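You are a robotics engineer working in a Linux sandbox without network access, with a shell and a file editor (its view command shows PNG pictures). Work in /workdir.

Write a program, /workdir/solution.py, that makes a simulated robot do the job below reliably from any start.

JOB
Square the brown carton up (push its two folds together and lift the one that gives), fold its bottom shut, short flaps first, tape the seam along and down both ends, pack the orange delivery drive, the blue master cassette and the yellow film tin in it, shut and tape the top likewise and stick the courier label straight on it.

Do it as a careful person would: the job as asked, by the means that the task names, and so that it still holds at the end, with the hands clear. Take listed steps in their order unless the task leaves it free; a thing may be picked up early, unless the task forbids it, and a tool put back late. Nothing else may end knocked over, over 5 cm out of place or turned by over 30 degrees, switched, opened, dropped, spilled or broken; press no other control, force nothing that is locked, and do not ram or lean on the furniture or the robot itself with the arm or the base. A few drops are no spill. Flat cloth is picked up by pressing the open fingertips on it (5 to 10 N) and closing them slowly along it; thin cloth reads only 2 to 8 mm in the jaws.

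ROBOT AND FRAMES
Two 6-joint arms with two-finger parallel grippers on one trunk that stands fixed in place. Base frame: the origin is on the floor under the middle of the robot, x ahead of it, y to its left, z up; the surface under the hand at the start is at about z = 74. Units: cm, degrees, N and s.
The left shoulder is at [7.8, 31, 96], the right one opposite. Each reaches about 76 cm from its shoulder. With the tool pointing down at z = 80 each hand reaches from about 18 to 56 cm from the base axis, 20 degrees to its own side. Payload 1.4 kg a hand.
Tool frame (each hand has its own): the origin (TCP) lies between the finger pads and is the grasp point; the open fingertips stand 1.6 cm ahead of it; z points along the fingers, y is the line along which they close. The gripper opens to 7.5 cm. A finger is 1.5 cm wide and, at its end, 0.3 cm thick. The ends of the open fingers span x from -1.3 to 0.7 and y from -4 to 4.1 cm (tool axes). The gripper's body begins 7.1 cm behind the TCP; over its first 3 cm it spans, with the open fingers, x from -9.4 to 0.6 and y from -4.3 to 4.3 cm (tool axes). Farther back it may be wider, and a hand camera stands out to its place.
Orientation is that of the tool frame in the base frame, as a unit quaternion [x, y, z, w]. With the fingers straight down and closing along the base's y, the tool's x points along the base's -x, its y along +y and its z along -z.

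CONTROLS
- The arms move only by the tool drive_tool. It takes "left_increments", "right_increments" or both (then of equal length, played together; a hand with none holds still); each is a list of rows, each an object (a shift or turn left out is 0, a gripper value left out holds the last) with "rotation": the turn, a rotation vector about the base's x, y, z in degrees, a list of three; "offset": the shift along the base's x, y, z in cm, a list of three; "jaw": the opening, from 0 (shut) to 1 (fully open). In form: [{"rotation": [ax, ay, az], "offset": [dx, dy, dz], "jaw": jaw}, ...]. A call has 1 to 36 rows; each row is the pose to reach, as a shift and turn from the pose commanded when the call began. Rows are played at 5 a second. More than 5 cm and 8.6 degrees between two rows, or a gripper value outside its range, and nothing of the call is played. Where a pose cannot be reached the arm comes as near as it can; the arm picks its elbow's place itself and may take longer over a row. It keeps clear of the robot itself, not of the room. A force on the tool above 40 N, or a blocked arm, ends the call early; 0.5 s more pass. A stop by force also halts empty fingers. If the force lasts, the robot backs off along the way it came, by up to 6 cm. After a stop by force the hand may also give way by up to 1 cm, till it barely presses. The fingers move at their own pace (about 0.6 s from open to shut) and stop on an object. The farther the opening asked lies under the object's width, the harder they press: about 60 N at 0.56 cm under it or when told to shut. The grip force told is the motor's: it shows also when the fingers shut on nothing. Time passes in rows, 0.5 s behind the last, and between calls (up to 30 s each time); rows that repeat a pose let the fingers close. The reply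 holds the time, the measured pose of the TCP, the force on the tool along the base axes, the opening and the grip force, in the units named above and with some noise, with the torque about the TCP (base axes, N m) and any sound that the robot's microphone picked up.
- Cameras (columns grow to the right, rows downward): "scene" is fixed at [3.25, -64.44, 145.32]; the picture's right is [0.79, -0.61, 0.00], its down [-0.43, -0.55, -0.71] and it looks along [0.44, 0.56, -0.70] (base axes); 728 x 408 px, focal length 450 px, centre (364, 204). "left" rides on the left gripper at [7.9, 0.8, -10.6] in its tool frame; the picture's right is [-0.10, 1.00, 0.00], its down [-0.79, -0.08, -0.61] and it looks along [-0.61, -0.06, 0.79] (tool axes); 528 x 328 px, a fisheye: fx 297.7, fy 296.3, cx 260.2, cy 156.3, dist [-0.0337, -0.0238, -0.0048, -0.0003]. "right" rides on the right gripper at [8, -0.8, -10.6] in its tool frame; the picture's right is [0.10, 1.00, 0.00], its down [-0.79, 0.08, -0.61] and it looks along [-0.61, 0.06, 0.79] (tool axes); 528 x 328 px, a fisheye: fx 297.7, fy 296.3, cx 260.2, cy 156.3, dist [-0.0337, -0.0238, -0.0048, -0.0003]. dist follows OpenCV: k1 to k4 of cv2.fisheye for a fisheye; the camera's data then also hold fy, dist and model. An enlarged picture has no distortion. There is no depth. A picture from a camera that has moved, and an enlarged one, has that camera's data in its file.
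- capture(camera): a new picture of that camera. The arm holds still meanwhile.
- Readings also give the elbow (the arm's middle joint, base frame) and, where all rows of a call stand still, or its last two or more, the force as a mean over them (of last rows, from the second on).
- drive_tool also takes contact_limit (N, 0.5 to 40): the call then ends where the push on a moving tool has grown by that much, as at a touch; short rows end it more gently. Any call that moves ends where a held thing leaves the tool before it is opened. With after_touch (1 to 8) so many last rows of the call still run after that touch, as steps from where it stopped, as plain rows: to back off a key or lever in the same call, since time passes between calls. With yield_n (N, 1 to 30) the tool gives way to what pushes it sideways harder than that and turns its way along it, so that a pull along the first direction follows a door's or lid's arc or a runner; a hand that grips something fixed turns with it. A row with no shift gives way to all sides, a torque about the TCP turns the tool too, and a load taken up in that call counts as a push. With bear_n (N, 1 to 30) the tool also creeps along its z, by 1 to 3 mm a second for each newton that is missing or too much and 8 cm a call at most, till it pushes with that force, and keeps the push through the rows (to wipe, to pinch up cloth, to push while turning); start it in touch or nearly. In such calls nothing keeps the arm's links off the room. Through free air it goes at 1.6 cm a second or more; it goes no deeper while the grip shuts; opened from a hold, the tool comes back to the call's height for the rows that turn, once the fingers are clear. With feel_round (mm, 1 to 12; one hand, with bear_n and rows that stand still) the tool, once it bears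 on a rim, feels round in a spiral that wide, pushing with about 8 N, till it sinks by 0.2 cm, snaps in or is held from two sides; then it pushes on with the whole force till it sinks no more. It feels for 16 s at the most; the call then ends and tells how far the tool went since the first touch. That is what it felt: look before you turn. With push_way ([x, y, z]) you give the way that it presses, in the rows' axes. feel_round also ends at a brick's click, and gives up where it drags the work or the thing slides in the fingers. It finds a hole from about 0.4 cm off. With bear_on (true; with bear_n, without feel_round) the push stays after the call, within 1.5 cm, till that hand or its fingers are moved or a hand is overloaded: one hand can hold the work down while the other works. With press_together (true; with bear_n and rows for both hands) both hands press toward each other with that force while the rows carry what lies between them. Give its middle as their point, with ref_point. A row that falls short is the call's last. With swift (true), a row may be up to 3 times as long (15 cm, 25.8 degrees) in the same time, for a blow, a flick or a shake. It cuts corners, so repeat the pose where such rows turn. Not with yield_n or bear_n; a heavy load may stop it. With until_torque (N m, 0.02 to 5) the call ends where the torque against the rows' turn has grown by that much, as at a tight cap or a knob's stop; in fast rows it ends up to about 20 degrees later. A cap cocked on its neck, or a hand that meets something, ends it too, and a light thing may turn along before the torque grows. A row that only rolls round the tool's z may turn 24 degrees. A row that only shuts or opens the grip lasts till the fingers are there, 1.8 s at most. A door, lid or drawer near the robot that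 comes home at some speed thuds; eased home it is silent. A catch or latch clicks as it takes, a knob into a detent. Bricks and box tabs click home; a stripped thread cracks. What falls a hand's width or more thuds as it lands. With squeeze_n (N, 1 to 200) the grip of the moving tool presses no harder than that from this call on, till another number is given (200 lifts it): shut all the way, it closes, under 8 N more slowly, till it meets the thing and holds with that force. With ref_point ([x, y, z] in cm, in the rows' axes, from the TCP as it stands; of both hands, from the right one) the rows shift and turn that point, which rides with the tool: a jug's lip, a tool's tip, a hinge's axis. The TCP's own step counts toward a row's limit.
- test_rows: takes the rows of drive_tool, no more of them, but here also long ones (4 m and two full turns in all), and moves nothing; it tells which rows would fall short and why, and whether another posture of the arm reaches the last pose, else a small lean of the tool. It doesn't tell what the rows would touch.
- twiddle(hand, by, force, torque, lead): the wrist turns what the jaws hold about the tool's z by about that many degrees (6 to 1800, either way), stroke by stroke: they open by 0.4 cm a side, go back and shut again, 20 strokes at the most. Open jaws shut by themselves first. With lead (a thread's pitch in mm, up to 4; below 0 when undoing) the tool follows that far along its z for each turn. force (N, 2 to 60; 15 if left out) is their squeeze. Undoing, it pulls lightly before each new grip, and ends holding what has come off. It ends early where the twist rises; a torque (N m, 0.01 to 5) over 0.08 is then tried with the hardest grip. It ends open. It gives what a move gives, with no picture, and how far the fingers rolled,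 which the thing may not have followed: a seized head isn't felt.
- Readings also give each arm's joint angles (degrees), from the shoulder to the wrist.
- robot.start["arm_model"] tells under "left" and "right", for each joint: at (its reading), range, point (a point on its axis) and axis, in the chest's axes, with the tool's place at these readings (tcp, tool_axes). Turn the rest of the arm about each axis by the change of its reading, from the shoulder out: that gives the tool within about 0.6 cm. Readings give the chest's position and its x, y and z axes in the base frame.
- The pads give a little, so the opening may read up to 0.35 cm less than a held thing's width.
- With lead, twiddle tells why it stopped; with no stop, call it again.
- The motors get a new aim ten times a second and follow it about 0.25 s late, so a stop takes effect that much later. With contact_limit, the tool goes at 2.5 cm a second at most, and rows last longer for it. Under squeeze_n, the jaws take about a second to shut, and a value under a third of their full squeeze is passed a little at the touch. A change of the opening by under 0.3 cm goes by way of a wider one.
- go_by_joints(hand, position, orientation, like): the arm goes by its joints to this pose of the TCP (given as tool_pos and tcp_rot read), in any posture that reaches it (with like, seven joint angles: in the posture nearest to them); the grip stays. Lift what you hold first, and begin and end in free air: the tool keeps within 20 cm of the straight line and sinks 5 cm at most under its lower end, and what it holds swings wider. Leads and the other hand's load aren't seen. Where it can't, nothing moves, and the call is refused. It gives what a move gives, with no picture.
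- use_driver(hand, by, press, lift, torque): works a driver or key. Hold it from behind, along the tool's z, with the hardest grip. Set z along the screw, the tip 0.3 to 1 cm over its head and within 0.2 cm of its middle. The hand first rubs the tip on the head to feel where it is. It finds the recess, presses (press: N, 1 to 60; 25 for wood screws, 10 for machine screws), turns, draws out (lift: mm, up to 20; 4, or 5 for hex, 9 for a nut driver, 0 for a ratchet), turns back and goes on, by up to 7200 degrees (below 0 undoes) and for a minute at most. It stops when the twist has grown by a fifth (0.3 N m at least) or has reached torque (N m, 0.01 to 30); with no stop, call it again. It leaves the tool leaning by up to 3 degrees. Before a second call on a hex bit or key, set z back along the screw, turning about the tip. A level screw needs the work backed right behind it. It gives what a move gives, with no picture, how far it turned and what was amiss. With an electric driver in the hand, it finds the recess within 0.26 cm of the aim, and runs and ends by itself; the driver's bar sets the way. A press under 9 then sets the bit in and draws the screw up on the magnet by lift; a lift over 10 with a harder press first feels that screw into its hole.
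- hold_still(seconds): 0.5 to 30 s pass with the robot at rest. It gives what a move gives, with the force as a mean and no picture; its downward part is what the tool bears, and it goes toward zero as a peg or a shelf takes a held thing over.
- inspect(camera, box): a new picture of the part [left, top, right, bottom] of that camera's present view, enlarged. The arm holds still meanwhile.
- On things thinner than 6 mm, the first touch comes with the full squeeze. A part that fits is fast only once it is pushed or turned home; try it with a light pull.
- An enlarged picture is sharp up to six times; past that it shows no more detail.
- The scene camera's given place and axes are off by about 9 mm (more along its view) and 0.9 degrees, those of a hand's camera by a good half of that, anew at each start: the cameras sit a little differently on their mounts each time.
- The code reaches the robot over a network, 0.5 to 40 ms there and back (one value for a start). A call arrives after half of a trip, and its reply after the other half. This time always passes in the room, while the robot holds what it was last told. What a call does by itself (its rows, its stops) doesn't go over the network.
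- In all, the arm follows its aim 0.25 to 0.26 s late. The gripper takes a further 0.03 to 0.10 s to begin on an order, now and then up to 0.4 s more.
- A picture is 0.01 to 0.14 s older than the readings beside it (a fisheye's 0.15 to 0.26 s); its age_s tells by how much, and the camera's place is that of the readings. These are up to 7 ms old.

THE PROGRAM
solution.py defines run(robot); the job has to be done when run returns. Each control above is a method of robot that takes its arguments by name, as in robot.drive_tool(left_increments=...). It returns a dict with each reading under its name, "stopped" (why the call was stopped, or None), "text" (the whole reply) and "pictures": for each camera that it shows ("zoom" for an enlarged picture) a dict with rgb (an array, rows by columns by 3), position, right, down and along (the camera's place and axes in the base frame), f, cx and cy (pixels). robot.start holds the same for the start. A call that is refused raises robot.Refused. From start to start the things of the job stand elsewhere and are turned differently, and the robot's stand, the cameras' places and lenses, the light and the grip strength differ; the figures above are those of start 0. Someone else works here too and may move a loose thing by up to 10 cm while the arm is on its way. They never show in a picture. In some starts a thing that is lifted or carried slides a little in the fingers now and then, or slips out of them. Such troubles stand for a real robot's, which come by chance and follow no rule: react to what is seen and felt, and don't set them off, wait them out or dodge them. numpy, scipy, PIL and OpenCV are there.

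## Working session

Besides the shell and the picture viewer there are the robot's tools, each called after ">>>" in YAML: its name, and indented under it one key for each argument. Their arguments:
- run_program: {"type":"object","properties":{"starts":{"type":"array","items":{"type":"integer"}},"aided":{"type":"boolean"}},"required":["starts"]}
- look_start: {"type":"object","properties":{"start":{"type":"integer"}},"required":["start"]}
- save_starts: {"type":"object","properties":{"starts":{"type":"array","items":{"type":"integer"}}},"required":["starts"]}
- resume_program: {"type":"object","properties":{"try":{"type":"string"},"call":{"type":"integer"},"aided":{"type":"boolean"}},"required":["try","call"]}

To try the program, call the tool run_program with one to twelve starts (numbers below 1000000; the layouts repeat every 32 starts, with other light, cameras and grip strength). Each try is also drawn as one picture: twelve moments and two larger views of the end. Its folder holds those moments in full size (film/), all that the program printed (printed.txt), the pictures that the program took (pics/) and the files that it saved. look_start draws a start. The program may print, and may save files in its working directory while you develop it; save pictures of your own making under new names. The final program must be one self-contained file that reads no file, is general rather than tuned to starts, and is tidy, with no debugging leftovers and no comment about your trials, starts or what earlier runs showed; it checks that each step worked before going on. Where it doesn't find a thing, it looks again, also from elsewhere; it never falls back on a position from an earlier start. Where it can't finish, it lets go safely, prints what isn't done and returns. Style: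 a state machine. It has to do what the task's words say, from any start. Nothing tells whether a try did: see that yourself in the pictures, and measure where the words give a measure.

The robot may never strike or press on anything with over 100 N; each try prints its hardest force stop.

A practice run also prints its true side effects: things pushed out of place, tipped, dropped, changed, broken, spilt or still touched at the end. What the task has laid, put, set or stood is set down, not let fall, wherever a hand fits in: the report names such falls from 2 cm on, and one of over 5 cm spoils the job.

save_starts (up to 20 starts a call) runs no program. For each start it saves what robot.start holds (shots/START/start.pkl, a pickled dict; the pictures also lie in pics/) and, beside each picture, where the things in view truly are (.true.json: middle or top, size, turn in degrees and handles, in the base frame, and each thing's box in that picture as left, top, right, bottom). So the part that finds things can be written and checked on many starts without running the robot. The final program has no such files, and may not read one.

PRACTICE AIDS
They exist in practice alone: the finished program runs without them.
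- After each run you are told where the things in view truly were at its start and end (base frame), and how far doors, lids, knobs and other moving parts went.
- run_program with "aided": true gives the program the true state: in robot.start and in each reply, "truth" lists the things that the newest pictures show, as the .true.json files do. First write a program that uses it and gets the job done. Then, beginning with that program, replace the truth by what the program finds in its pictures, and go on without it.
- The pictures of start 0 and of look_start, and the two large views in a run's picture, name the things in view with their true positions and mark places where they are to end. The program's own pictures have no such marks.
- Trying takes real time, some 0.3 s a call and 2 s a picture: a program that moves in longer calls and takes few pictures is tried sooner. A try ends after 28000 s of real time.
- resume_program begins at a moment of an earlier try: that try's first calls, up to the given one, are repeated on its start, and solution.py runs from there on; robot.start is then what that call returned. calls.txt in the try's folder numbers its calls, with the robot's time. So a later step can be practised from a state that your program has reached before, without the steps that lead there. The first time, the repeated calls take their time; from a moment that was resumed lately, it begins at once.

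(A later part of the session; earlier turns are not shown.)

```bash
cd /workdir && cat src/c_*.py src/d_*.py
```

```text
# ---------------------------------------------------------------- finding poses and ways that keep clear

class Pilot:
    """Rates poses by the room that they leave, picks among plans, and takes the hands through free air."""

    AMPLE = 1.5
    ELBOW = 38.0  # with the elbow bent less than this, the force reading is wild
    # Balls that fill a hand, in the tool frame: x, y, z, radius, and the share of the opening that adds to y.
    HAND = np.array([(x, side * y, z, radius, side * share)
                     for x, y, z, radius, share in ((-0.3, 0.1, 1.1, 0.6, 0.5), (-1.0, 0.2, -1.2, 1.2, 0.5),
                                                    (-2.0, 0.4, -4.2, 1.8, 0.5), (-8.3, 0.6, -7.0, 1.7, 0.5),
                                                    (-1.0, 2.8, -8.7, 1.8, 0), (-7.8, 2.8, -8.7, 1.8, 0))
                     for side in (1, -1)]
                    + [(-4.4, 0, -12.5, 3.5, 0), (3.5, 0, -12.2, 1.2, 0), (8.7, 0, -11.6, 2.5, 0)])
    FINGERS = 6  # so many of the balls are the fingers' ends

    def __init__(self, arms, things):
        self.arms, self.things = arms, things
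        self.cargo = {hand: np.empty((0, 4)) for hand in HANDS}  # balls round what a hand carries

    def solids(self, *spared):
        return Solids([part for thing in self.things if thing not in spared and thing.values is not None
                       for part in thing.parts()])

    def balls(self, hand, joints, opening, laden=True):
        """Centres and radii of balls round a hand, its cargo, upper arm, wrist and forearm."""
        pose, points, axes = self.arms.model[hand].chain(joints)
        own = np.vstack([self.HAND[:, :4] + np.outer(self.HAND[:, 4], (0, opening, 0, 0))] + [self.cargo[hand]] * laden)
        elbow = points[2] + 6 * unit(np.cross(points[3] - points[2], axes[2]))
        wrist = points[4] + np.outer((-3.5, 2.0), SIDE[hand] * axes[4])
        centres = np.vstack([pose @ own[:, :3], np.linspace(points[1], points[2], 5)[2:], wrist, np.linspace(points[3], elbow, 4)])
        return centres, np.r_[own[:, 3], 4.5, 4.5, 6.0, 4.0, 4.5, 6.0, 4.0, 4.0, 5.0]

    def busy(self, hand):
        return self.arms.aim[hand].force.any() or len(self.cargo[hand]) > 0

    def margin(self, step, avoid=None, opening=0.0, beside=None):
        """The least room in cm at a step, to joint limits (at five degrees a cm), the robot, the table and solids.

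        `beside` holds the balls of hands that stay where they are.
        """
        rooms, shapes = [], dict(beside or {})
        for hand, pose in step.items():
            model = self.arms.model[hand]
            joints = model.posture(pose)
            centres, radii = self.balls(hand, joints, opening)
            short = np.linalg.norm(centres[:2].mean(0) - pose @ self.HAND[:2, :3].mean(0))
            rooms.append((centres[:, 2] - radii)[self.FINGERS:len(self.HAND)].min() - TABLE + 1.0)
            if avoid:
                rooms.append((avoid.distance(centres) - radii).min())
            ordered = self.arms.strained(hand, joints, pose)
            if pose.force.any():
                centres = self.balls(hand, ordered, opening)[0]
            shapes[hand] = (centres, radii)
            trunk = np.linalg.norm(np.maximum(centres[:, ::2] - (14.2, 84.5), 0), axis=1)
            shoulder = np.linalg.norm(np.maximum(centres - model.points[0], (-99, -99, 4)) - 4 * Z, axis=1) - 5
            rooms += [(np.minimum(trunk, shoulder) - radii).min() - 1.5,
                      min(model.room(joints) - 3, model.room(ordered) - 3, min(joints[2], ordered[2]) - self.ELBOW) / 5 - short]
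        if len(shapes) == 2:
            rooms.append(self.apart(*shapes.values()))
        return min(rooms)

    @staticmethod
    def apart(first, second):
        distances = np.linalg.norm(first[0][:, None] - second[0], axis=-1)
        return (distances - 1.2 * (first[1][:, None] + second[1])).min()

    def choose(self, plan, avoid=None, opening=0.0, **ranges):
        """The values, early in their ranges, with which plan(**values) gives steps with ample room; and that room."""
        best = (-math.inf, None, None)
        beside = {hand: self.balls(hand, self.arms.joints(hand), self.arms.width(hand)) for hand in HANDS if self.busy(hand)}
        for ranks in sorted(itertools.product(*(range(len(values)) for values in ranges.values())), key=sum):
            cost, room = 0.08 * sum(ranks), self.AMPLE
            if room - cost <= best[0]:
                break
            choice = {name: values[rank] for (name, values), rank in zip(ranges.items(), ranks)}
            for step in plan(**choice):
                room = min(room, self.margin(step, avoid, opening, beside))
                if room - cost <= best[0]:
                    break
            else:
                best = (room - cost, choice, room)
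        return best[1:]

    def steps(self, plan, *rooms, **ranges):
        """The steps of the plan with the values that choose() picks."""
        return plan(**self.choose(plan, *rooms, **ranges)[0])

    def pair(self, plan, *rooms, **ranges):
        """Steps for both hands together, each with the values that suit it."""
        left, right = (self.steps(plan, *rooms, hand=[hand], **ranges) for hand in HANDS)
        return [{**a, **b} for a, b in zip(left, right)]

    def way(self, hand, places, goal, opening):
        """Poses from a hand's place to the goal that keep clear of the things and the other arm; and the room lacking."""
        arms, model, other = self.arms, self.arms.model[hand], OTHER[hand]
        begin, avoid = places[hand].shifted(NOTHING), self.solids()
        beside = self.balls(other, arms.model[other].solve(places[other])[0], arms.width(other))

        def room(pose):
            return self.margin({hand: pose}, avoid, opening, {other: beside})

        def ladder(pose):
            rungs = np.array([model.solve(pose.shifted(3 * k * Z), 6.0 if k else 3.0)[0] for k in range(10)])
            rungs[1:, 2] = np.maximum(rungs[1:, 2], self.ELBOW + 8)
            return rungs

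        ends = [(pose.p, room(pose) - 0.3) for pose in (begin, goal)]
        ups, downs, rise = ladder(begin), ladder(goal), round((goal.p[2] - begin.p[2]) / 3)
        routes = []
        for up, down in {(0, 0), (1, 1), (3, 0), (0, 3), *((k + max(rise, 0), k + max(-rise, 0)) for k in (0, 1, 2, 4, 6))}:
            first, last = ups[:up + 1], downs[:down + 1][::-1]
            for shoulder, elbow in ((0, 0), (-15, 0), (-25, 22)):
                middle = (first[-1] + last[0]) / 2 + (0, shoulder, elbow, 0, 0, 0)
                routes.append(np.vstack([first, middle, last]))
        best = (math.inf, None, None)
        for knots in sorted(routes, key=lambda knots: np.abs(np.diff(knots, axis=0)).max(1).sum()):
            legs = np.abs(np.diff(knots, axis=0)).max(1)
            cost, poses = 0.01 * legs.sum(), []
            for joints in np.vstack([np.linspace(a, b, int(leg / 5) + 2)[1:] for a, b, leg in zip(knots, knots[1:], legs)]):
                if cost >= best[0]:
                    break
                poses.append(model.chain(joints)[0])
                wanted = min(2.0, *(least + 0.3 * np.linalg.norm(poses[-1].p - end) for end, least in ends))
                cost += max(0.0, wanted - room(poses[-1])) ** 2
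            if cost < best[0]:
                best = (cost, poses[:-1] + [goal], cost - 0.01 * legs.sum())
        return best[1], best[2] + max(0.0, -self.apart(self.balls(hand, downs[0], opening), beside)) ** 2

    def go(self, step, jaws=None, speed=22.0):
        """Take the hands to a step through free air, one after the other; an idle hand makes way if it has to."""
        arms, jaws = self.arms, jaws or {}
        orders = [list(order) for order in itertools.permutations(step.items())]
        orders += [[(other, self.parked(other)), *order] for order in orders for other in [OTHER[order[0][0]]]
                   if not self.busy(other)]
        best = (math.inf, None)
        for order in orders:
            places, legs, lack = dict(arms.aim), [], 0.0
            for hand, goal in order:
                if hand in jaws or (places[hand].gap(goal) > (0.1, 0.5)).any():
                    poses, lacking = self.way(hand, places, goal, max(arms.width(hand), jaws.get(hand, 0)))
                    places[hand], lack = goal, lack + lacking
                    legs.append((hand, poses))
            best = min(best, (lack, legs), key=lambda option: option[0])
            if lack < 0.5:
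                break
        for hand, poses in best[1]:
            arms.move(*({hand: pose} for pose in poses), speed=speed, spin=41, jaws={hand: jaws[hand]} if hand in jaws else {})

    @staticmethod
    def parked(hand):
        return finger(hand, (34, 36 * SIDE[hand], 95), 15)

    def park(self, *hands):
        self.go({hand: self.parked(hand) for hand in hands or HANDS})

    def outward(self, hand, point):
        """The heading from a hand's shoulder to a point."""
        return heading(point - self.arms.model[hand].points[0])

    def reach(self, hand, points):
        """The level distance from a hand's shoulder to points."""
        return np.linalg.norm((points - self.arms.model[hand].points[0])[..., :2], axis=-1)
# ---------------------------------------------------------------- pictures

def ramp(values, low, high):
    """0 at `low`, rising evenly to 1 at `high`."""
    return np.clip((values - low) / (high - low), 0.0, 1.0)


# Hue is the direction of (log R/G, log G/B) in degrees and strength is its length: (hue from, hue to, least strength).
COLOURS = {"card": (33, 69, 0.27), "red": (-10, 27, 0.45), "orange": (30, 66, 0.55), "yellow": (73, 100, 0.4),
           "blue": (-160, -95, 0.17)}


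class View:
    """A picture with its camera. `doubt` is how far the camera may be off, in cm and degrees."""

    def __init__(self, rgb, pose, focal, centre, doubt, dist=None, seen=None, grey=None):
        self.rgb, self.pose, self.focal, self.centre, self.doubt, self.dist = rgb, pose, focal, centre, doubt, dist
        self.seen = np.ones(rgb.shape[:2], np.uint8) if seen is None else seen
        self.smooth = cv2.GaussianBlur(rgb.astype(np.float32), (0, 0), 0.9)
        self.camera = self.angles = None  # which camera took it, and the joints of its arm as read
        logs = np.log(self.smooth + 4)
        if grey is None:
            pale = logs[(np.abs(np.diff(logs)).max(-1) < 0.25) & (self.smooth.min(-1) > 70)]
            grey = np.median(pale[np.argsort(pale[:, 0] - pale[:, 2])[:len(pale) * 2 // 3]], 0) if len(pale) > 99 else np.full(3, 5.0)
        self.grey = grey  # the table's colour
        red, green = np.moveaxis(-np.diff(logs - grey), -1, 0).astype(np.float32)
        self.hue, self.strength = np.degrees(np.arctan2(green, red)), np.hypot(red, green)
        self.light = np.exp((logs - grey).max(-1)).astype(np.float32)

    @classmethod
    def of(cls, picture, doubt):
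        axes = np.array([picture["right"], picture["down"], picture["along"]], float).T
        return cls(np.ascontiguousarray(picture["rgb"]),
                   Pose(picture["position"], Rotation.from_matrix(axes).as_matrix()),
                   vec(picture["f"], picture.get("fy", picture["f"])), vec(picture["cx"], picture["cy"]) - 0.5, doubt,
                   np.array(picture["dist"], float) if picture.get("model") == "fisheye" else None)

    def _bent(self, angle):
        return angle * np.polyval([*self.dist[::-1], 1.0], angle ** 2)

    def project(self, points, pose=None):
        """Pixels of base-frame points."""
        local = (pose or self.pose).inv() @ points
        if self.dist is None:
            return local[..., :2] / np.maximum(local[..., 2:], 1.0) * self.focal + self.centre
        radius = np.maximum(np.linalg.norm(local[..., :2], axis=-1, keepdims=True), 1e-9)
        angle = np.minimum(np.arctan2(radius, local[..., 2:]), 1.35)
        return local[..., :2] / radius * self._bent(angle) * self.focal + self.centre

    def rays(self, pixels):
        flat = (np.asarray(pixels, float) - self.centre) / self.focal
        if self.dist is not None:
            radius = np.maximum(np.linalg.norm(flat, axis=-1, keepdims=True), 1e-9)
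            angles = np.linspace(0, 1.35, 300)
            flat = flat / radius * np.tan(np.interp(radius, self._bent(angles), angles))
        return np.concatenate([flat, np.ones_like(flat[..., :1])], -1) @ self.pose.R.T

    def hide(self, centres, radii):
        """Mark what lies behind these balls as not seen."""
        rows, columns = self.seen.shape
        rays = self.rays(np.stack(np.meshgrid(np.arange(1.5, columns, 4), np.arange(1.5, rows, 4)), -1))
        centres = centres - self.pose.p
        along = rays @ centres.T / np.linalg.norm(rays, axis=-1, keepdims=True)
        free = (along < np.sqrt(np.maximum((centres ** 2).sum(1) - radii ** 2, 0))).all(-1)
        self.seen &= cv2.resize(free.astype(np.uint8), (columns, rows), interpolation=cv2.INTER_NEAREST)

    def sample(self, points, image=None):
        """An image's values at a grid of base-frame points; 0 outside it."""
        pixels = self.project(points).astype(np.float32)
        return cv2.remap(self.rgb if image is None else image, pixels, None, cv2.INTER_LINEAR)

    def facing(self, point, radius, half=200):
        """The picture as a straight lens aimed at `point` would show it, `radius` cm to all sides."""
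        along = unit(point - self.pose.p)
        right = unit(np.cross(self.pose.R[:, 1], along))
        axes = np.array([right, np.cross(along, right), along]).T
        steps = np.arange(-half, half + 1) * radius / half
        grid = point + np.stack(np.meshgrid(steps, steps), -1) @ axes[:, :2].T
        focal = np.linalg.norm(point - self.pose.p) * half / radius
        seen = cv2.erode(self.sample(grid, self.seen), np.ones((5, 5), np.uint8))
        return View(self.sample(grid), Pose(self.pose.p, axes), vec(focal, focal), vec(half, half), self.doubt,
                    seen=seen, grey=self.grey)

    def colour(self, name):
        """For each pixel, from -1 (not that colour) to 1 (that colour); 0 where it is hidden."""
        if name == "dark":
            share = np.minimum(ramp(self.light, 0.85, 0.65), ramp(self.strength, 0.5, 0.3))
        elif name == "pale":
            share = np.minimum(ramp(self.light, 0.7, 0.9), ramp(self.strength, 0.4, 0.25))
        else:
            low, high, least = COLOURS[name]
            red, green = ramp(self.smooth[..., 0], 230, 252), ramp(self.smooth[..., 1], 225, 250)
            high, least = high + 20 * red + 15 * green, least + (0.2 - least) * green  # clipped, a colour is yellower and paler
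            share = np.min([ramp(self.hue, low - 4, low + 4), ramp(self.hue, high + 4, high - 4),
                            ramp(self.strength, 0.7 * least, 1.3 * least)], 0)
        return (2 * share - 1) * self.seen


class Sighting:
    """One view's part in a fit: the camera's correction, and where the thing's outlines show in the picture."""

    SPACING, WINDOW = 5.0, 4

    def __init__(self, view, patches):
        self.view, self.patches = view, [(view.colour(name), chosen) for name, chosen in patches.items()]
        self.shift, self.spread = np.zeros(6), np.repeat(view.doubt, 3)
        self.ends = self.shares = self.normals = self.targets = self.weights = None

    def camera(self, shift):
        return Pose(self.view.pose.p + shift[:3], from_rotvec(shift[3:]) @ self.view.pose.R)

    def silhouette(self, parts, chosen, shift):
        """The mask that the chosen parts cover, all corners' pixels, and the outlines as pairs of corner numbers."""
        mask, edges = np.zeros(self.view.seen.shape, np.uint8), []
        corners = self.view.project(np.vstack(parts), self.camera(shift)).astype(np.float32)
        firsts = np.cumsum([0] + [len(part) for part in parts])
        for k in chosen:
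            hull = firsts[k] + cv2.convexHull(corners[firsts[k]:firsts[k + 1]], returnPoints=False).ravel()
            cv2.fillConvexPoly(mask, np.round(corners[hull] * 16).astype(np.int32), 1, shift=4)
            edges += zip(hull, [*hull[1:], hull[0]])
        return mask, corners, np.array(edges)

    def cover(self, parts, shift):
        """How much of their own colour the patches cover, less what they cover of other colours."""
        total, free = 0.0, True
        for colour, chosen in reversed(self.patches):
            mask = self.silhouette(parts, chosen, shift)[0] > 0
            total, free = total + colour[mask & free].sum(), free & ~mask
        return total

    def trace(self, parts, reach):
        found = [self.trace_patch(parts, reach, *patch) for patch in self.patches]
        self.ends, self.shares, self.normals, self.targets, self.weights = map(np.concatenate, zip(*found))

    def trace_patch(self, parts, reach, colour, chosen):
        """Look across the expected outline, `reach` pixels each way, for where the colour ends."""
        mask, corners, edges = self.silhouette(parts, chosen, self.shift)
        along = corners[edges[:, 1]] - corners[edges[:, 0]]
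        lengths = np.linalg.norm(along, axis=1) + 1e-6
        places = np.interp(np.arange(0, lengths.sum() * 0.999, self.SPACING), np.r_[0, lengths.cumsum()], np.arange(len(edges) + 1))
        edge, share = places.astype(int), places[:, None] % 1
        pixels = corners[edges[edge, 0]] + share * along[edge]
        normals = along[edge, ::-1] * (1, -1) / lengths[edge, None]
        steps = np.arange(-reach - self.WINDOW - 1, reach + self.WINDOW + 2)
        grid = (pixels[:, None] + steps[:, None] * normals[:, None]).astype(np.float32)
        covered, seen, colour, rgb = (cv2.remap(image, grid, None, cv2.INTER_LINEAR)
                                      for image in (mask, self.view.seen, colour, self.view.smooth))
        kernel = -np.sign(np.arange(-self.WINDOW, self.WINDOW + 1.0))[None] / (2 * self.WINDOW)
        seen = cv2.erode(seen, np.ones(kernel.shape, np.uint8))
        fall = np.maximum(cv2.filter2D(colour, -1, kernel), 0) * seen * (np.abs(steps) <= reach)
        slope = np.linalg.norm(np.gradient(rgb, axis=1), axis=-1)
        score = fall * slope * np.exp(-0.5 * (steps / reach) ** 2)
        peak = slope ** 3 * (np.abs(steps - steps[score.argmax(1), None]) <= 2) + 1e-9
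        targets = (pixels * normals).sum(1) + peak @ steps / peak.sum(1)
        weights = ramp(fall[np.arange(len(fall)), score.argmax(1)], 0.15, 0.5)
        outer = (covered[:, (steps >= 2) & (steps <= 5)].max(1) == 0) & (seen[:, len(steps) // 2] > 0)
        return [found[outer] for found in (edges[edge], share, normals, targets, weights)]

    def misses(self, corners, shift):
        points = corners[self.ends[:, 0]] * (1 - self.shares) + corners[self.ends[:, 1]] * self.shares
        return (self.view.project(points, self.camera(shift)) * self.normals).sum(1) - self.targets


def climb(score, values, steps, scales=(4, 2, 1)):
    """Values near the given ones with the highest score, found by ever smaller steps."""
    best = score(values)
    for scale in scales:
        for _ in range(6):
            before = best
            for step in np.vstack([steps, -steps]) * scale:
                if (tried := score(values + step)) > best:
                    values, best = values + step, tried
            if best == before:
                break
    return values


def refine(sightings, shape, guess, ties, reaches=(14, 10, 7, 5, 4, 3), levers=None):
    """Fit a shape's values and the cameras' corrections to the outlines; returns them with the share that agrees.

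    `ties` weigh how far the values stray from the guess; `levers` tell what correction they call for in each camera.
    """
    values, size = np.array(guess, float), len(guess)
    for reach in reaches:
        for sighting in sightings:
            sighting.trace(shape(values), reach)
        for _ in range(2):
            corners = [np.vstack(shape(values + step)) for step in 0.01 * np.eye(size + 1, size)]
            rows, rests = [ties @ np.eye(size, size + 6 * len(sightings))], [ties @ (values - guess)]
            for k, sighting in enumerate(sightings):
                misses = sighting.misses(corners[-1], sighting.shift)
                lever = levers[k] if levers else np.zeros((6, size))
                J = np.zeros((rows[0].shape[1], len(misses) + 6))
                J[:size] = np.hstack([[(sighting.misses(moved, sighting.shift) - misses) / 0.01 for moved in corners[:-1]], -lever.T])
                J[size + 6 * k:][:6] = np.hstack([[(sighting.misses(corners[-1], sighting.shift + step) - misses) / 0.01
                                                   for step in 0.01 * np.eye(6)], np.eye(6)])
                trust = np.r_[np.sqrt(sighting.weights) / (1 + (3 * misses / reach) ** 2) / (1.5 + 0.3 * reach), 1 / sighting.spread]
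                rows.append((J * trust).T)
                rests.append(np.r_[misses, sighting.shift - lever @ values] * trust)
            J = np.vstack(rows)
            step = np.linalg.solve(J.T @ J, -J.T @ np.concatenate(rests))
            values += step[:size]
            for sighting, change in zip(sightings, step[size:].reshape(-1, 6)):
                sighting.shift = sighting.shift + change
    corners = np.vstack(shape(values))
    agrees = np.concatenate([(np.abs(s.misses(corners, s.shift)) < 2.0) * s.weights for s in sightings])
    return values, agrees.sum() / max(len(agrees), 30)
```

```bash
cd /workdir && cat src/e_*.py
```

```text
# ---------------------------------------------------------------- finding things

def finger_parts(opening):
    """The fingers as the hand's camera sees them, in the tool frame."""
    sections = ((1.6, 0.3, 0.17, -0.7), (0.9, 0.5, 0.28, -1.4), (-2, 0.6, 0.8, -3.2), (-5, 0.65, 2.05, -5.1), (-6.3, 0.65, 2.25, -6.1))
    rings = np.array([[(front, thick, z), (back, 0, z), (front, 0.4 * thick, z)] for z, front, thick, back in sections]) + opening / 2 * Y
    return [np.vstack(some) * (1, side, 1) for side in (1, -1) for some in (rings[:3], rings[2:])]


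class Eyes:
    """Takes pictures and finds the things in them."""

    # How far off things may be: an arm's joints, its seat's shift and tilt, and its camera's turn; the scene camera's pose.
    FIXES = {**dict.fromkeys(HANDS, (0.5, 0.8, 0.5, 3, 2, 3, 1.2, 0.6, 0.6, 0.4, 1.2, 0.4, 0.4, 0.4)),
             "scene": (0.7, 0.7, 0.7, 0.5, 0.5, 0.5)}
    CELL = 0.5
    MAP = np.stack(np.meshgrid(np.arange(16, 100, CELL), np.arange(-80, 65, CELL), TABLE, indexing="ij"), -1)[:, :, 0]

    def __init__(self, arms, pilot):
        self.arms, self.pilot = arms, pilot
        self.mount = {}  # each camera's pose, a hand's in its tool frame
        self.fixes = {camera: np.zeros(len(spread)) for camera, spread in self.FIXES.items()}
        self.front = None  # x of the table's front edge
        self.worktop = self.bare = None  # on the map: where the job's things may lie, and the distance to other things

    # ---- pictures

    def view(self, camera, picture):
        """A picture just taken, with the camera where the calibration puts it and the robot's own parts marked."""
        arms, view = self.arms, View.of(picture, (0.2, 0.2) if camera == "scene" else (0.15, 0.35))
        view.camera = camera
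        if camera in HANDS:
            fingers = finger_parts(max(arms.width(camera), 0))
            view.pose = self.mount.get(camera) or arms.read_pose(camera).inv() @ view.pose
            view.seen[int(view.project(vec(0.6, 0, -5.8))[1]):] = 0
            sighting = Sighting(view, {"dark": range(4)})
            if camera not in self.mount:
                sighting.spread = np.repeat((0.35, 0.2), 3)
                refine([sighting], lambda _: fingers, vec(0), np.eye(1), (25, 18, 14, 10, 7, 5, 4, 3))
            view.seen &= 1 - cv2.dilate(sighting.silhouette(fingers, range(4), sighting.shift)[0], np.ones((11, 11), np.uint8))
            view.pose, view.angles = sighting.camera(sighting.shift), arms.joints(camera) - arms.model[camera].bias
        self.mount.setdefault(camera, view.pose)
        self.place(view)
        for hand in set(HANDS) - {camera}:
            centres, radii = self.pilot.balls(hand, arms.joints(hand), arms.width(hand), laden=False)
            links = np.vstack([np.linspace(end, centres[-1], 9) for end in (arms.model[hand].points[0], centres[-4])])
            view.hide(np.vstack([centres, links]), np.r_[radii + 1.8, [5.0] * len(links)])
        return view

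    def place(self, view):
        """Set a view's pose by the calibration; returns how it shifts and turns with each of its camera's fixes."""
        fixes, mount = self.fixes[view.camera], self.mount[view.camera]
        if view.camera not in HANDS:
            view.pose = Pose(mount.p + fixes[:3], from_rotvec(fixes[3:]) @ mount.R)
            return np.eye(6)
        model = self.arms.model[view.camera]
        model.bias = fixes[:6].copy()
        model.seat = placing(model.points[0], model.points[0] + fixes[6:9], from_rotvec([*fixes[9:11], 0]))
        tool, points, axes = model.chain(view.angles + model.bias)
        view.pose = tool @ Pose(R=from_rotvec(fixes[11:])) @ mount
        points, axes = np.vstack([points, points[[0, 0]], [tool.p] * 3]), np.vstack([axes, X, Y, tool.R.T])
        return np.insert(np.hstack([np.radians(np.cross(axes, view.pose.p - points)), axes]), 6, np.eye(3, 6), 0).T

    def look(self, cameras):
        self.arms.rest()
        return [self.view(camera, self.arms.robot.capture(camera=camera)["pictures"][camera]) for camera in cameras]

    def lookout(self, targets, radius, aside=0, lean=10):
        """Take the hands to where their cameras see the targets past the open fingers, and take their pictures."""
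        pilot, step, distance = self.pilot, {}, 22 + 0.9 * radius

        def plan(hand, yaw, pitch, share):
            sight = vec(8.0, 0, -10.6) + share * distance * turn(Y, -np.clip(20 + radius, 25, 34)) @ Z
            axes = turn(Z, pilot.outward(hand, targets[hand]) - SIDE[hand] * yaw) @ turn(Y, -pitch) @ DOWN
            return [{**step, hand: placing(sight, targets[hand], axes)}]

        for hand in targets:
            (step,) = pilot.steps(plan, pilot.solids(), OPENING, hand=[hand], share=(1.0, 0.85, 1.2, 1.45),
                                  yaw=sorted(range(-60, 61, 15), key=lambda yaw: abs(yaw - aside)),
                                  pitch=sorted(range(-20, 41, 10), key=lambda pitch: abs(pitch - lean)))
        pilot.go(step, dict.fromkeys(targets, OPENING))
        return self.look(targets)

    def mosaic(self, views, colour, height):
        """On the map, from -1 to 1, how well the views agree on a colour at a height over the table."""
        grid, votes, weights = self.MAP + height * Z, 0.0, 0.0
        for view in views:
            sharpness = (view.focal[0] / np.linalg.norm(grid - view.pose.p, axis=-1) / view.doubt[0]) ** 2
            votes = votes + sharpness * view.sample(grid, view.colour(colour))
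            weights = weights + sharpness * view.sample(grid, view.seen.astype(np.float32))
        return votes / (weights + 3.0)

    # ---- finding one thing

    def search(self, thing, views, allowed, rest):
        """The values, with x and y where the map allows, at which a thing's patches match the views best from above."""
        parts = thing.parts([0, 0, 0, *rest])
        count = int((np.linalg.norm(np.vstack(parts)[:, :2], axis=1).max() + 3) / self.CELL)
        steps = np.arange(-count, count + 1) * self.CELL
        grid = slab(steps, steps, [0]).reshape(len(steps), len(steps), 3)
        layers, taken = [], np.False_
        for colour, chosen in reversed(thing.patches.items()):
            columns = Solids([np.vstack([parts[k] * (1, 1, 0) + z * Z for z in (-99, 99)]) for k in chosen])
            distance = columns.distance(grid)
            inside, ring = distance < 0, (distance > 1) & (distance < 3) & (colour != "pale")
            template = (inside & ~taken) / (inside & ~taken).sum() - 0.5 * ring / max(ring.sum(), 1)
            layers.append((self.mosaic(views, colour, parts[chosen[0]][:, 2].max() - TABLE), template))
            taken = inside | taken
        best = (-math.inf, None)
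        for yaw in thing.YAWS:
            spin = cv2.getRotationMatrix2D((count, count), yaw, 1)
            scores = sum(cv2.filter2D(votes, -1, cv2.warpAffine(template, spin, template.shape), borderType=cv2.BORDER_CONSTANT)
                         for votes, template in layers) + 9 * allowed
            if scores.max() > best[0]:
                best = (scores.max(), vec(*self.MAP.reshape(-1, 3)[scores.argmax(), :2], yaw, *rest))
        return best[1]

    @staticmethod
    def sightings(thing, views, values, spare=3.0, detail=10):
        middle, radius = thing.bounds(values)
        cuts = [view.facing(middle, radius + spare, int(detail * min(radius + spare, 20))) for view in views]
        return [Sighting(cut, thing.patches) for cut in cuts if cut.seen.mean() > 0.25]

    def fit(self, thing, views, guess):
        """The share of a thing's outline that agrees with the views near a guess, and its values there."""
        size, rough = len(guess), self.sightings(thing, views, guess, 6.0, 3)
        guess = climb(lambda tried: sum(sighting.cover(parts, sighting.shift) for parts in [thing.parts(tried)] for sighting in rough),
                      np.array(guess, float), np.diag((0.4, 0.4, 2.5, 2.5, 7, 7, 7)[:size]))
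        sightings = self.sightings(thing, views, guess)
        ties = np.diag(1 / vec(3, 3, 15, 10, 10, 10, 10)[:size])
        return refine(sightings, thing.parts, guess, ties, (10, 7, 5, 4, 3))[::-1] if sightings else (0.0, guess)

    def measure(self, thing, views, allowed=None):
        """Bring a thing's values up to date from the views, searching near it or where allowed; tells if they show it."""
        fits = [self.fit(thing, views, thing.values)]
        if fits[0][0] < 0.75:
            if allowed is None:
                allowed = np.linalg.norm(self.MAP - thing.frame.p, axis=-1) < 14
            fits += [self.fit(thing, views, self.search(thing, views, allowed, rest)) for rest in thing.variants()]
        share, values = max(fits, key=lambda fit: fit[0])
        if share > 0.4:
            thing.values = values
        return share > 0.4

    def locate(self, thing, hands=HANDS):
        """Look at a thing, from other sides and over the whole table if need be; returns the views that show it."""
        for aside, lean, wider in ((0, 10, 0), (35, 0, 8), (-35, 20, 8), (0, 0, 4), (20, 25, 0)):
            if wider == 4:
                thing.values = self.search(thing, self.look_round(), self.worktop, thing.values[3:])
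            middle, radius = thing.bounds()
            views = self.lookout(dict.fromkeys(hands, middle), radius + wider, aside, lean)
            if len(hands) > 1 or wider:
                views += self.look(["scene"])
            if self.measure(thing, views) and np.linalg.norm(thing.bounds()[0] - middle) < 4 + wider:
                return views
        raise Trouble(f"the {thing.name} was not found")

    # ---- the first look round

    def look_round(self):
        return (self.lookout({"left": vec(54, 30, TABLE), "right": vec(52, -42, TABLE)}, 24, lean=5) + self.look(["scene"]) +
                self.lookout({"left": vec(60, 12, TABLE), "right": vec(56, -8, TABLE)}, 28, lean=10))

    def calibrate(self, carton, views):
        """Find the flat carton and the errors of the arms and cameras together; returns the share of outline that agrees."""
        for first in (True, False):
            parts, (middle, _) = carton.parts(), carton.bounds()
            sightings, levers, ties = [], [], [np.diag(1 / np.concatenate([(9, 9, 30), *self.FIXES.values()]))]
            for view in views:
                lever = np.hstack([np.zeros((6, 3))] + [self.place(view) if camera == view.camera else np.zeros((6, len(fixes)))
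                                                        for camera, fixes in self.fixes.items()])
                if view.camera in HANDS:  # the fingertips lie near where they are read
                    to_tool = view.pose.R @ self.mount[view.camera].inv().p
                    ties.append((lever[:3] + np.cross(np.radians(lever[3:]), to_tool, axis=0)) / 1.2)
                whole = Sighting(view, carton.patches)
                shift = climb(lambda tried: whole.cover(parts, tried), np.zeros(6), np.eye(6)[3:]) if first else np.zeros(6)
                sighting = Sighting(view.facing(view.pose @ (whole.camera(shift).inv() @ middle), 24, 220), carton.patches)
                sighting.shift, sighting.spread = shift, sighting.spread * (1.0 if first else 0.4)
                sightings.append(sighting)
                levers.append(lever)
            values, share = refine(sightings, lambda tried: carton.parts([*tried[:3], carton.FLAT]),
                                   np.r_[carton.values[:3], -np.concatenate(list(self.fixes.values()))], np.vstack(ties),
                                   (25, 18, 14, 10, 7, 5) if first else (10, 7, 5, 4, 3), levers)
            carton.values[:3] = values[:3]
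            for fixes, change in zip(self.fixes.values(), np.split(values[3:], (14, 28))):
                fixes += change
        return share

    def survey(self, carton, others):
        """Find the carton and calibrate on it; then map the table and find the other things roughly."""
        arms = self.arms
        views = [] if self.mount else [self.view(camera, picture) for camera, picture in arms.robot.start["pictures"].items()]
        views += self.look_round()
        carton.values = self.search(carton, views, self.MAP[..., 0] < 66, [carton.FLAT])
        close = []
        for aside, lean in ((0, 5), (45, -10), (40, 30), (-40, 30), (-45, -5)):
            close += self.lookout(dict.fromkeys(HANDS, carton.bounds()[0]), 16, aside, lean)
        if self.calibrate(carton, close + [view for view in views if view.camera == "scene"]) < 0.55:
            self.fixes = {camera: 0 * fixes for camera, fixes in self.fixes.items()}
            raise Trouble("the flat carton was not found")
        views += close
        for view in views:
            self.place(view)
        arms.aim = {hand: arms.pose(hand) for hand in HANDS}
        pale, (x, y, _) = self.mosaic(views, "pale", 0), np.moveaxis(self.MAP, -1, 0)
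        self.front = x[np.argmax((pale > 0.2).mean(1) > 0.25), 0]
        self.worktop = (x > self.front) & (x < self.front + 48) & (y < 40)
        for thing in others:
            thing.values = self.search(thing, views, self.worktop, [])
        known = (self.pilot.solids().distance(self.MAP + 0.5 * Z) < 5) & self.worktop
        bare = cv2.medianBlur(((pale > -0.3) & (x > self.front) | known).astype(np.uint8), 9)
        self.bare = cv2.distanceTransform(bare, cv2.DIST_L2, 5) * self.CELL

    def bare_table(self, points):
        """How far points are from the table's edges and from what lies on it besides the job's things."""
        cells = np.clip(np.round((points - self.MAP[0, 0])[..., :2] / self.CELL).astype(int), 0, np.subtract(self.bare.shape, 1))
        return self.bare[cells[..., 0], cells[..., 1]]
```

```bash
cd /workdir && sed -n 1,400p src/f_job.py
```

```text
# ---------------------------------------------------------------- the job

def within(frame, *steps):
    """Steps that are given in a frame, in the base frame."""
    return [{hand: frame @ pose for hand, pose in step.items()} for step in steps]


def mirrored(at, pitch, tilt, force=NOTHING):
    """A step with the left fingertips at `at`, and the right hand as the left one's mirror image."""
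    return {hand: finger(hand, vec(1, side, 1) * at, pitch, tilt, vec(1, side, 1) * force) for hand, side in SIDE.items()}


class Taper:
    """Guides the gun's roller over the carton. In the lid's frame x runs along the seam, away from the robot."""

    END = 11.6  # x of the roller's axis when it touches an end wall
    PUSH = 7.0
    ROLLER = Gun.TAPING_HOLD.inv() @ Gun.ROLLER

    def __init__(self, arms, lid):
        self.arms, self.lid, self.trim = arms, lid, NOTHING
        self.low = -5.1 if lid.p[2] > TABLE + 13 else -4.1  # the top's tape ends where the bottom's does

    def step(self, x, z, lean, force=NOTHING):
        """The step that has the roller at x and z on the seam and the handle leaning back."""
        c, s, _ = spoke(lean)
        axes = np.array([(s, 0, -c), (c, 0, s), (0, -1, 0)]).T @ Gun.TAPING_HOLD.R
        return {"right": self.lid @ placing(self.ROLLER, (x, 0, z), axes, force)}

    def far_steps(self):
        return [self.step(8.5, 2.8, 8), self.step(self.END + 2.9, self.low, 5), self.step(self.END, -1, 5, -self.PUSH * X)]

    def near_steps(self):
        end, push = -self.END, self.PUSH * X
        return [self.step(-9, 1.3, 50, -6 * Z), self.step(end - 1.6, -1, 56), self.step(end, -1, 56, push),
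                self.step(end, self.low, 56, push), self.step(end - 4.5, -4, 33)]

    def steadying(self, x=1, yaw=0, tilt=35):
        """Steps that press the left fingertips on the lid, out of the other arm's way."""
        return within(self.lid, *({"left": finger("left", (x, y, z), 25, tilt, -press * Z, yaw)}
                                  for y, z, press in ((5, 4, 0), (3, 0.4, 0), (3, 0.4, 21))))

    def roller(self):
        return self.lid.inv() @ (self.arms.pose("right") @ self.ROLLER)

    def sight(self, bare, view):
        """Allow for how far off the seam the roller shows in the left hand's view; `bare` is that view without the gun."""
        ys, (x, y, z) = np.arange(-70, 71) / 10, self.roller()

        def across(view, image, xs, zs):
            return view.sample(self.lid @ slab(xs, zs, ys).reshape(-1, len(ys), 3)[..., (0, 2, 1)], image.astype(np.float32))

        light = np.log(across(bare, bare.light * bare.seen, range(1, 6), [0]).mean(0) + 0.01)
        dip = (np.minimum(np.roll(light, 4), np.roll(light, -4)) - light) * (np.abs(ys) < 2.5)
        seam = ys[dip.argmax()] if dip.max() > 0.08 else 0.0
        changed = ramp(np.abs(np.log((view.smooth + 9) / (bare.smooth + 9))).max(-1), 0.2, 0.4)
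        tape = np.minimum(changed, ramp(view.strength, 0.3, 0.5))
        band = across(view, (2 * tape - 1) * view.seen, [x - 1.2], z + np.linspace(-0.3, 1.2, 6)).mean(0)
        match = np.convolve(band, np.ones(49) / 49, "same")
        if match.max() < 0.3:
            raise Trouble("the tape gun's roller does not show over the seam")
        middle = ys[match > match.max() - 0.01].mean()
        self.lid = self.lid @ Pose((seam + y - middle) * Y)

    def roll(self, x, z, lean, push=NOTHING, slack=0.7):
        """Take the roller to a place, trimming the force on the axes that it is free on; tells if tape was heard to unwind."""
        arms, free, calls = self.arms, push == 0, len(self.arms.heard)
        limit = vec(3.0, 1.0 if push.any() else 2.0, 3.0)
        for _ in range(4):
            arms.move(self.step(x, z, lean, push + self.trim * free), speed=5, spin=25)
            miss = ((x, 0, z) - self.roller()) * free
            give = arms.model["right"].give(arms.joints("right"), self.ROLLER) @ self.lid.R
            compliance = np.radians(give.T @ (give * ArmModel.STIFFNESS[:, None]))
            self.trim = np.clip((self.trim + np.linalg.solve(compliance, miss)) * free, -limit, limit)
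            if np.abs(miss[::2] if push.any() else miss).max() < slack:
                break
        if np.abs(miss[::2]).max() > slack + 1.5:
            raise Trouble("the tape gun is held up")
        return "rip" in " ".join(arms.heard[calls:])

    @staticmethod
    def check(unwound, least, where):
        if sum(unwound) < least:
            raise Trouble(f"the tape did not take {where}")

    def up_far_end(self):
        end = self.END
        self.arms.move(self.step(end + 2.9, 2.8, 5), speed=8)
        self.roll(end + 2.4, self.low, 5, slack=0.4)
        self.roll(end, self.low, 5, -1.5 * X, 0.45)
        self.lid = self.lid @ Pose(np.clip(self.roller()[0] - end, -1.5, 1.5) * X)
        self.check([self.roll(end, z, 5, -self.PUSH * X) for z in np.linspace(self.low, -1.2, 5)], 2, "on the far end")
        self.roll(end, -0.4, 5, -2.5 * X)
        self.roll(end, 0.2, 5, -1.2 * X)
        self.roll(end - 1.0, 1.9, 7)
        self.roll(9.2, 1.9, 7, slack=0.5)
        self.roll(9.2, 1.4, 8, -3 * Z)

    def along(self, xs):
        leans = np.interp(xs, (-9, -5, 1, 9), (50, 34, 18, 8))
        self.check([self.roll(x, 1.5, lean, -self.PUSH * Z) for x, lean in zip(xs, leans)], len(xs) - 2, "along the seam")

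    def down_near_end(self):
        """The gun's cheek catches on the wall's edge, so the roller hops over it. Then the gun tips till its blade cuts."""
        arms, end, push = self.arms, -self.END, self.PUSH * X
        self.roll(-10, 1.8, 54, -Z, 1.5)
        self.roll(end - 1.4, 1.3, 56, slack=1.0)
        self.trim = NOTHING
        self.roll(end - 1.4, -1.0, 56, slack=0.5)
        unwound = [self.roll(end, -1.0, 56, share * push, 2.0) for share in (0.3, 1.0)]
        self.trim = NOTHING
        self.roll(end - 1.0, -1.0, 56, slack=3.0)
        self.roll(end - 1.0, -2.5, 56, slack=0.6)
        unwound += [self.roll(end, -2.5, 56, 0.3 * push, 1.0)]
        for z in np.linspace(-2.6, self.low - 0.3, 5):
            unwound += [self.roll(end, z, 56, push, 1.0)]
            if self.roller()[2] < self.low + 0.2:
                break
        for lean in (48, 42, 37, 32):
            calls = len(arms.heard)
            self.roll(end, self.low + 0.5, lean, 4 * X, 3.0)
            if " ".join(arms.heard[calls:]).strip().endswith("snap"):
                break
        arms.move(self.near_steps()[-1], speed=6)
        self.check(unwound, 2, "on the near end")


class Job:
    """The state machine. Each state does one step, checks it, and returns the state to go on with."""

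    def __init__(self, robot):
        self.arms = Arms(robot)
        self.carton, self.gun, self.feeder = Carton(), Gun(), Feeder()
        self.items = [Item("delivery drive", "orange", (9.1, 5.5, 2.0), (6.4, 3.7), 3.6),
                      Item("film tin", "yellow", (5.5, 5.5, 2.1), (3.9, 2.8), -5.6),
                      Item("master cassette", "blue", (7.5, 5.2, 1.7), (6.0, 3.6), 0.5, layer=2.1)]
        self.pilot = Pilot(self.arms, [self.carton, self.gun, self.feeder, *self.items])
        self.eyes = Eyes(self.arms, self.pilot)
        self.unpacked = list(self.items)
        self.gun_home = self.flat_place = self.tape_place = self.pack_place = None
        self.label_tilt = 0
        self.gaps = itertools.cycle((1.0, 1.4, 0.7))  # openings that bring the right hand's upper fingertip up to the crease

    def run(self):
        again = {self.square_up: self.lay_out, self.stand_up: self.lay_out, self.take_gun: self.long_flaps,
                 self.tape: self.long_flaps}
        state, troubles = self.survey, collections.Counter()
        while state:
            try:
                state = state()
            except (Trouble, self.arms.robot.Refused) as trouble:
                print(f"{state.__name__}: {trouble}")
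                troubles[state] += 1
                if not self.recover() or troubles[state] > 3:
                    print(f"Not done: {state.__name__} and the steps after it.")
                    return
                state = again.get(state, state)

    def recover(self):
        """Put down what the hands hold, take them away and look at the carton; tells whether that went well."""
        arms, pilot = self.arms, self.pilot
        for _ in range(3):
            try:
                for hand in HANDS:
                    pose, empty = arms.pose(hand), not len(pilot.cargo[hand])
                    arms.move({hand: pose}, jaws={hand: min(arms.width(hand) + 1.5, OPENING)} if empty else {})
                    for _ in range(4):
                        if arms.pose(hand).p[2] < min(pose.p[2] + 3.5, TABLE + 25):
                            arms.move({hand: arms.pose(hand).shifted(4 * Z - 2 * pose.R[:, 2])}, speed=8)
                            arms.take_as_read(hand)
                if self.gun not in pilot.things:
                    self.lay_gun_down()
                pilot.park()
                if self.gun_home:
                    self.eyes.locate(self.carton)
                return True
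            except (Trouble, arms.robot.Refused) as trouble:
                print(f"recover: {trouble}")
        return False

    def come_to(self, thing, hand, plan, opening):
        """Go to the first of the steps that plan() gives and look again from there; returns the steps planned anew."""
        for _ in range(4):
            self.pilot.go(plan()[0], {hand: opening})
            before = thing.frame.p
            if not self.eyes.measure(thing, self.eyes.look([hand])):
                self.eyes.locate(thing, [hand])
            if np.linalg.norm(thing.frame.p - before) < 1.5:
                steps = plan()
                self.pilot.go(steps[0], {hand: opening})
                return steps
        raise Trouble(f"the {thing.name} does not stay in its place")

    # ---- looking round and making room

    def survey(self):
        self.eyes.survey(self.carton, [self.gun, self.feeder, *self.items])
        self.eyes.locate(self.gun, ["right"])
        for thing in (self.feeder, *self.items):
            self.eyes.locate(thing, ["left"])
        self.gun_home = self.gun.frame
        return self.plan

    def plan(self):
        """Pick the places where the carton is squared up, taped and packed."""
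        front, pilot = self.eyes.front, self.pilot
        fixed = Solids(self.feeder.parts() + self.gun.parts())
        swept = Solids(self.feeder.parts() + self.gun.parts() + self.gun.parts([*self.gun.values[:2], 60]))

        def spots(x, y, outline, solids):
            grid = [vec(x + dx, y + dy, TABLE) for dx in (0, 2, -2, -4) for dy in range(-10, 15, 2)]
            return sorted(grid, key=lambda p: 2 * abs(p[0] - x) + abs(p[1] - y) - 9 * min(0, solids.distance(p + outline).min()))[:9]

        def taping(spot, yaw):
            tapers = [Taper(self.arms, level(*spot[:2], yaw, height)) for height in (16.4, 10.1)]
            return [step for taper in tapers for step in
                    taper.far_steps() + [{**taper.steadying()[-1], **step} for step in taper.near_steps()]]

        def packing(spot, yaw):
            return [step for item in self.items for step in self.lowering(item, level(*spot[:2], yaw))]

        def squaring(spot):
            return [step for phase in self.popping(Pose(spot + 11.6 * Y)) + self.clasping(Pose(spot)) for step in phase[:7]]

        choice, _ = pilot.choose(taping, spot=spots(np.clip(front + 10, 42, 48), -3, drum(0, 0, 14.5, [3]), swept), yaw=(-28, -33, -23))
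        self.tape_place = level(*choice["spot"][:2], choice["yaw"])
        choice, _ = pilot.choose(packing, spot=spots(np.clip(front + 9, 38, 47), max(3, front - 26), drum(0, 0, 13, [3]), swept), yaw=(60, 50, 70))
        self.pack_place = level(*choice["spot"][:2], choice["yaw"])
        x, y = self.tape_place.p[:2]
        outline = slab(range(-12, 15, 2), range(-26, 13, 2), [3])
        self.flat_place = Pose(pilot.choose(squaring, fixed, spot=spots(x, y + 2, outline, fixed))[0]["spot"])
        return self.clear

    def clear(self):
        """Slide the things to pack out of the carton's way, to where the left hand reaches them well."""
        needed = [self.flat_place @ slab((-12, 12), (-24, 11), (0, 9)), self.flat_place @ slab((-2, 10), (10, 23), (0, 9)),
                  self.tape_place @ drum(0, 0, 14.5, (0, 9)), self.pack_place @ drum(0, 0, 13, (0, 9))]
        for item in sorted(self.items, key=lambda item: self.pilot.reach("left", item.frame.p)):
            self.make_handy(item, needed)
        return self.lay_out

    def make_handy(self, item, needed):
        neighbours = Solids(self.feeder.parts() + [other.parts()[0] for other in self.unpacked if other is not item])
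        needed = Solids(needed)

        def faults(points, spare):
            points = points + Z
            return np.maximum([item.radius + spare - needed.distance(points),
                               item.radius + spare + 1 - neighbours.distance(points),
                               item.radius + spare - 2 - self.eyes.bare_table(points),
                               self.pilot.reach("left", points) - 46 + spare,
                               29 + spare - points[..., 0]], 0).sum(0)

        for _ in range(6):
            if faults(item.frame.p, 0.0) == 0:
                return
            begin = item.frame.p
            grid = slab(range(22, 75), range(-20, 48), [TABLE])
            goal = grid[np.argmin(30 * faults(grid, 1.5) + np.linalg.norm(grid - begin, axis=1) - 1.05 * grid[:, 1])]
            if np.linalg.norm(goal - begin) < 2.0:
                return
            self.drag(item, self.slide_way(item, goal, grid[::2]))
            self.eyes.locate(item, ["left"])
        raise Trouble(f"the {item.name} could not be slid within reach")

    def slide_way(self, item, goal, turns):
        """A way over the table with one turn, clear of the feeder and, as far as can be, of the other things."""
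        begin, shares = item.frame.p, np.linspace(0, 1, 12)[:, None, None]
        hard, soft = Solids(self.feeder.parts()), self.pilot.solids(item)
        costs = 0
        for end in (begin, goal):
            points = end + shares * (turns - end) + 0.5 * Z
            short = [weight * np.maximum(item.radius + 1 - room, 0) ** 2 for weight, room in
                     ((3, hard.distance(points)), (1, soft.distance(points)), (1, self.eyes.bare_table(points) + 2),
                      (1, points[..., 0] - 30 + item.radius))]
            costs = costs + np.linalg.norm(turns - end, axis=1) * (1 + np.sum(short, 0).mean(0))
        return [begin, turns[np.argmin(costs)], goal]

    def drag(self, item, way):
        """Draw a thing over the table with a fingertip on its middle, or, from far off, between the fingers."""
        arms, pilot = self.arms, self.pilot
        points = np.vstack([np.linspace(a, b, 8)[:-1] for a, b in zip(way, way[1:])] + way[-1:])
        hand = "right" if pilot.reach("left", way[0]) > max(pilot.reach("right", way[0]), 62) else "left"
        pinch = pilot.reach(hand, way[0]) > 63
        if pinch or hand == "right":
            points = points[:np.argmax(pilot.reach("left", points) < 58) + 1]

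        def pressing(pitch, roll, yaw):
            def at(point, force=NOTHING):
                lean = np.interp(pilot.reach(hand, point), (25, 45, 56, 62), (8, 22, 25, 35)) + pitch
                return {hand: finger(hand, point + (item.height + 0.3) * Z, lean, 0, force, pilot.outward(hand, point) + yaw, roll)}
            pulls = [at(b, -4 * Z + 1.5 * unit(b - a + 1e-6)) for a, b in zip(points, points[1:])]
            return [at(points[0] + 3 * Z), at(points[0]), at(points[0], -4 * Z), *pulls, at(points[-1]), at(points[-1] + 4 * Z)]

        def pinching(pitch, share):
            outward = pilot.outward(hand, points[0])
            yaw = outward + share * wrap(item.values[2] - outward, 180) * (not item.round)
            grip = 1.6 * Z + (3.8 - item.length / 2) * spoke(yaw)
            return [{hand: finger(hand, point + grip, pitch, yaw=yaw)}
                    for point in (points[0] + 4 * Z, points[0] + Z, *points, points[-1] + 5 * Z)]

        steps = (pilot.steps(pinching, pilot.solids(item), pitch=(42, 46, 50, 53), share=(1.0, 0.7)) if pinch else
                 pilot.steps(pressing, pilot.solids(item), pitch=(0, -8, 5), roll=(0, -25, 25), yaw=(0, 20, -20)))
        pilot.park(OTHER[hand])
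        self.come_to(item, hand, lambda: steps, OPENING * pinch)
        if np.linalg.norm(item.frame.p - points[0]) > 0.9:
            return
        arms.move(*steps[1:3], speed=5)
        if pinch:
            arms.move(jaws={hand: 0})
        arms.move(*steps[3:-1], speed=5 if pinch else 9)
        if pinch:
            arms.move(jaws={hand: OPENING})
        arms.move(steps[-1])
        item.values[:2] = points[-1, :2]

    def lay_out(self):
        """Slide the flat carton to where both its folds are free."""
        carton = self.carton
        others, outline = self.pilot.solids(carton), slab(np.linspace(-11.5, 11.5, 9), np.linspace(-23, 10, 12), [1])
        for _ in range(4):
            self.eyes.locate(carton)
            begin = carton.frame @ Pose(R=turn(Z, -90))
            if (begin.gap(self.flat_place) < (1.8, 7)).all() or carton.values[3] > carton.AJAR:
                return self.square_up

            def on(frame, height, force=NOTHING):
                return within(frame @ Pose(-6.5 * Y), mirrored(vec(0, 11, height), 25, 10, force))[0]

            def frames(aside):
                return [begin.shifted(aside).toward(self.flat_place, share) for share in np.linspace(0, 1, 6)]

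            def room(aside):
                return min(2.0, *(others.distance(frame @ outline).min() for frame in frames(aside))) - 0.05 * np.abs(aside).sum()

            way = [on(frame, 1.0, -5 * Z) for frame in [begin] + frames(max(slab((0, -3), (1, 4, 7), [0]), key=room))]
            for before, step in zip(way, way[1:]):
                for hand, pose in step.items():
                    pose.force += 2.0 * unit(pose @ TIP - before[hand] @ TIP)
            self.pilot.go(on(begin, 4), dict.fromkeys(HANDS, 0))
            self.arms.move(on(begin, 1.0), *way, on(self.flat_place, 1.0), on(self.flat_place, 5), speed=8)
            carton.values[:3] = *self.flat_place.p[:2], heading(self.flat_place.R[:, 1])
        raise Trouble("the flat carton did not slide to its place")

    # ---- squaring the carton up

    @staticmethod
    def popping(anchor, span=33.0):
        """Steps that slide the fingertips against the flat carton's folds, lift the right one and push ever harder.

        The walls give only to a push right on the creases, whose heights the slanted fingers take from the table.
        """
        def step(angle, length, push, up=0.0, slid=0.0):
            along = turn(X, -angle) @ -Y
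            return {"left": finger("left", (0, -slid, 0.2 + up), 10, 50, 0.9 * push * along[1] * Y - (2.5 + 0.15 * push) * (up == 0) * Z),
                    "right": finger("right", length * along + (0.4 + up) * Z, 10, 30, -push * along - 3 * (angle + up == 0) * Z)}

        folds = [20 * X + 13 * spoke(corner) for corner in (45, 60, 75, 88, 100, 75, 55, 42)]
        phases = ([step(0, 36.8, 0, 4), step(0, 36.8, 0)], [step(0, 36.8, push, slid=3.2) for push in (1, 5)],
                  [step(angle, span, 5) for angle in (0, 4, 8, 12)], [step(12, span, push) for push in range(8, 25, 3)],
                  [step(heading(fold), np.linalg.norm(fold) + span - 33, push) for fold, push in zip(folds, (5, 5, 5, 5, 5, 2, 1, 0))],
                  [step(14, 34, 0, 3)])
        return [within(anchor, *phase) for phase in phases]

    @staticmethod
    def widening(anchor, corner):
        """Steps that come down beside the partly opened carton, push its raised fold on past square, and let go."""
        def step(angle, push=0.0):
            c, s, _ = spoke(angle)
            return {"left": finger("left", 0.1 * Z, 10, 50, vec(0, -0.6 * push / s, -4)),
                    "right": finger("right", (0, -21 - 13 * c, max(13 * s - 2.3, 0.8)), 10, -3, push / s * Y)}

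        def away(y):
            return {"left": finger("left", (0, 3.5, 5), 10, 50), "right": finger("right", (0, y, 14), 10, 0)}

        return within(anchor, away(-36), step(corner), *(step(angle, 3.6) for angle in np.linspace(corner, 100, 5)),
                      step(70, 1), step(52), away(-31))

    def pop(self, anchor):
        """Push the folds together till the creases give, and take the rising fold on past square."""
        arms = self.arms

        def span():
            return np.linalg.norm(arms.tip("left") - arms.tip("right"))

        lower, close, *_ = self.popping(anchor)
        self.pilot.go(lower[0], {"left": 0, "right": next(self.gaps)})
        arms.move(lower[1], speed=6)
        arms.move(*close, speed=3)
        if not 30.0 < span() < 34.5:
            raise Trouble("the flat carton is not between the fingertips")
        _, _, lift, harder, arc, away = self.popping(Pose((*arms.tip("left")[:2], TABLE), anchor.R), span())
        arms.move(*lift, speed=4)
        for step in harder:
            before = span()
            arms.move(step, speed=4, dwell=2)
            if span() < min(before - 0.7, 31.5):
                arms.move(*arc, *away, speed=6)
                return
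        arms.move(*lift[::-1], *lower[::-1], speed=6)
```

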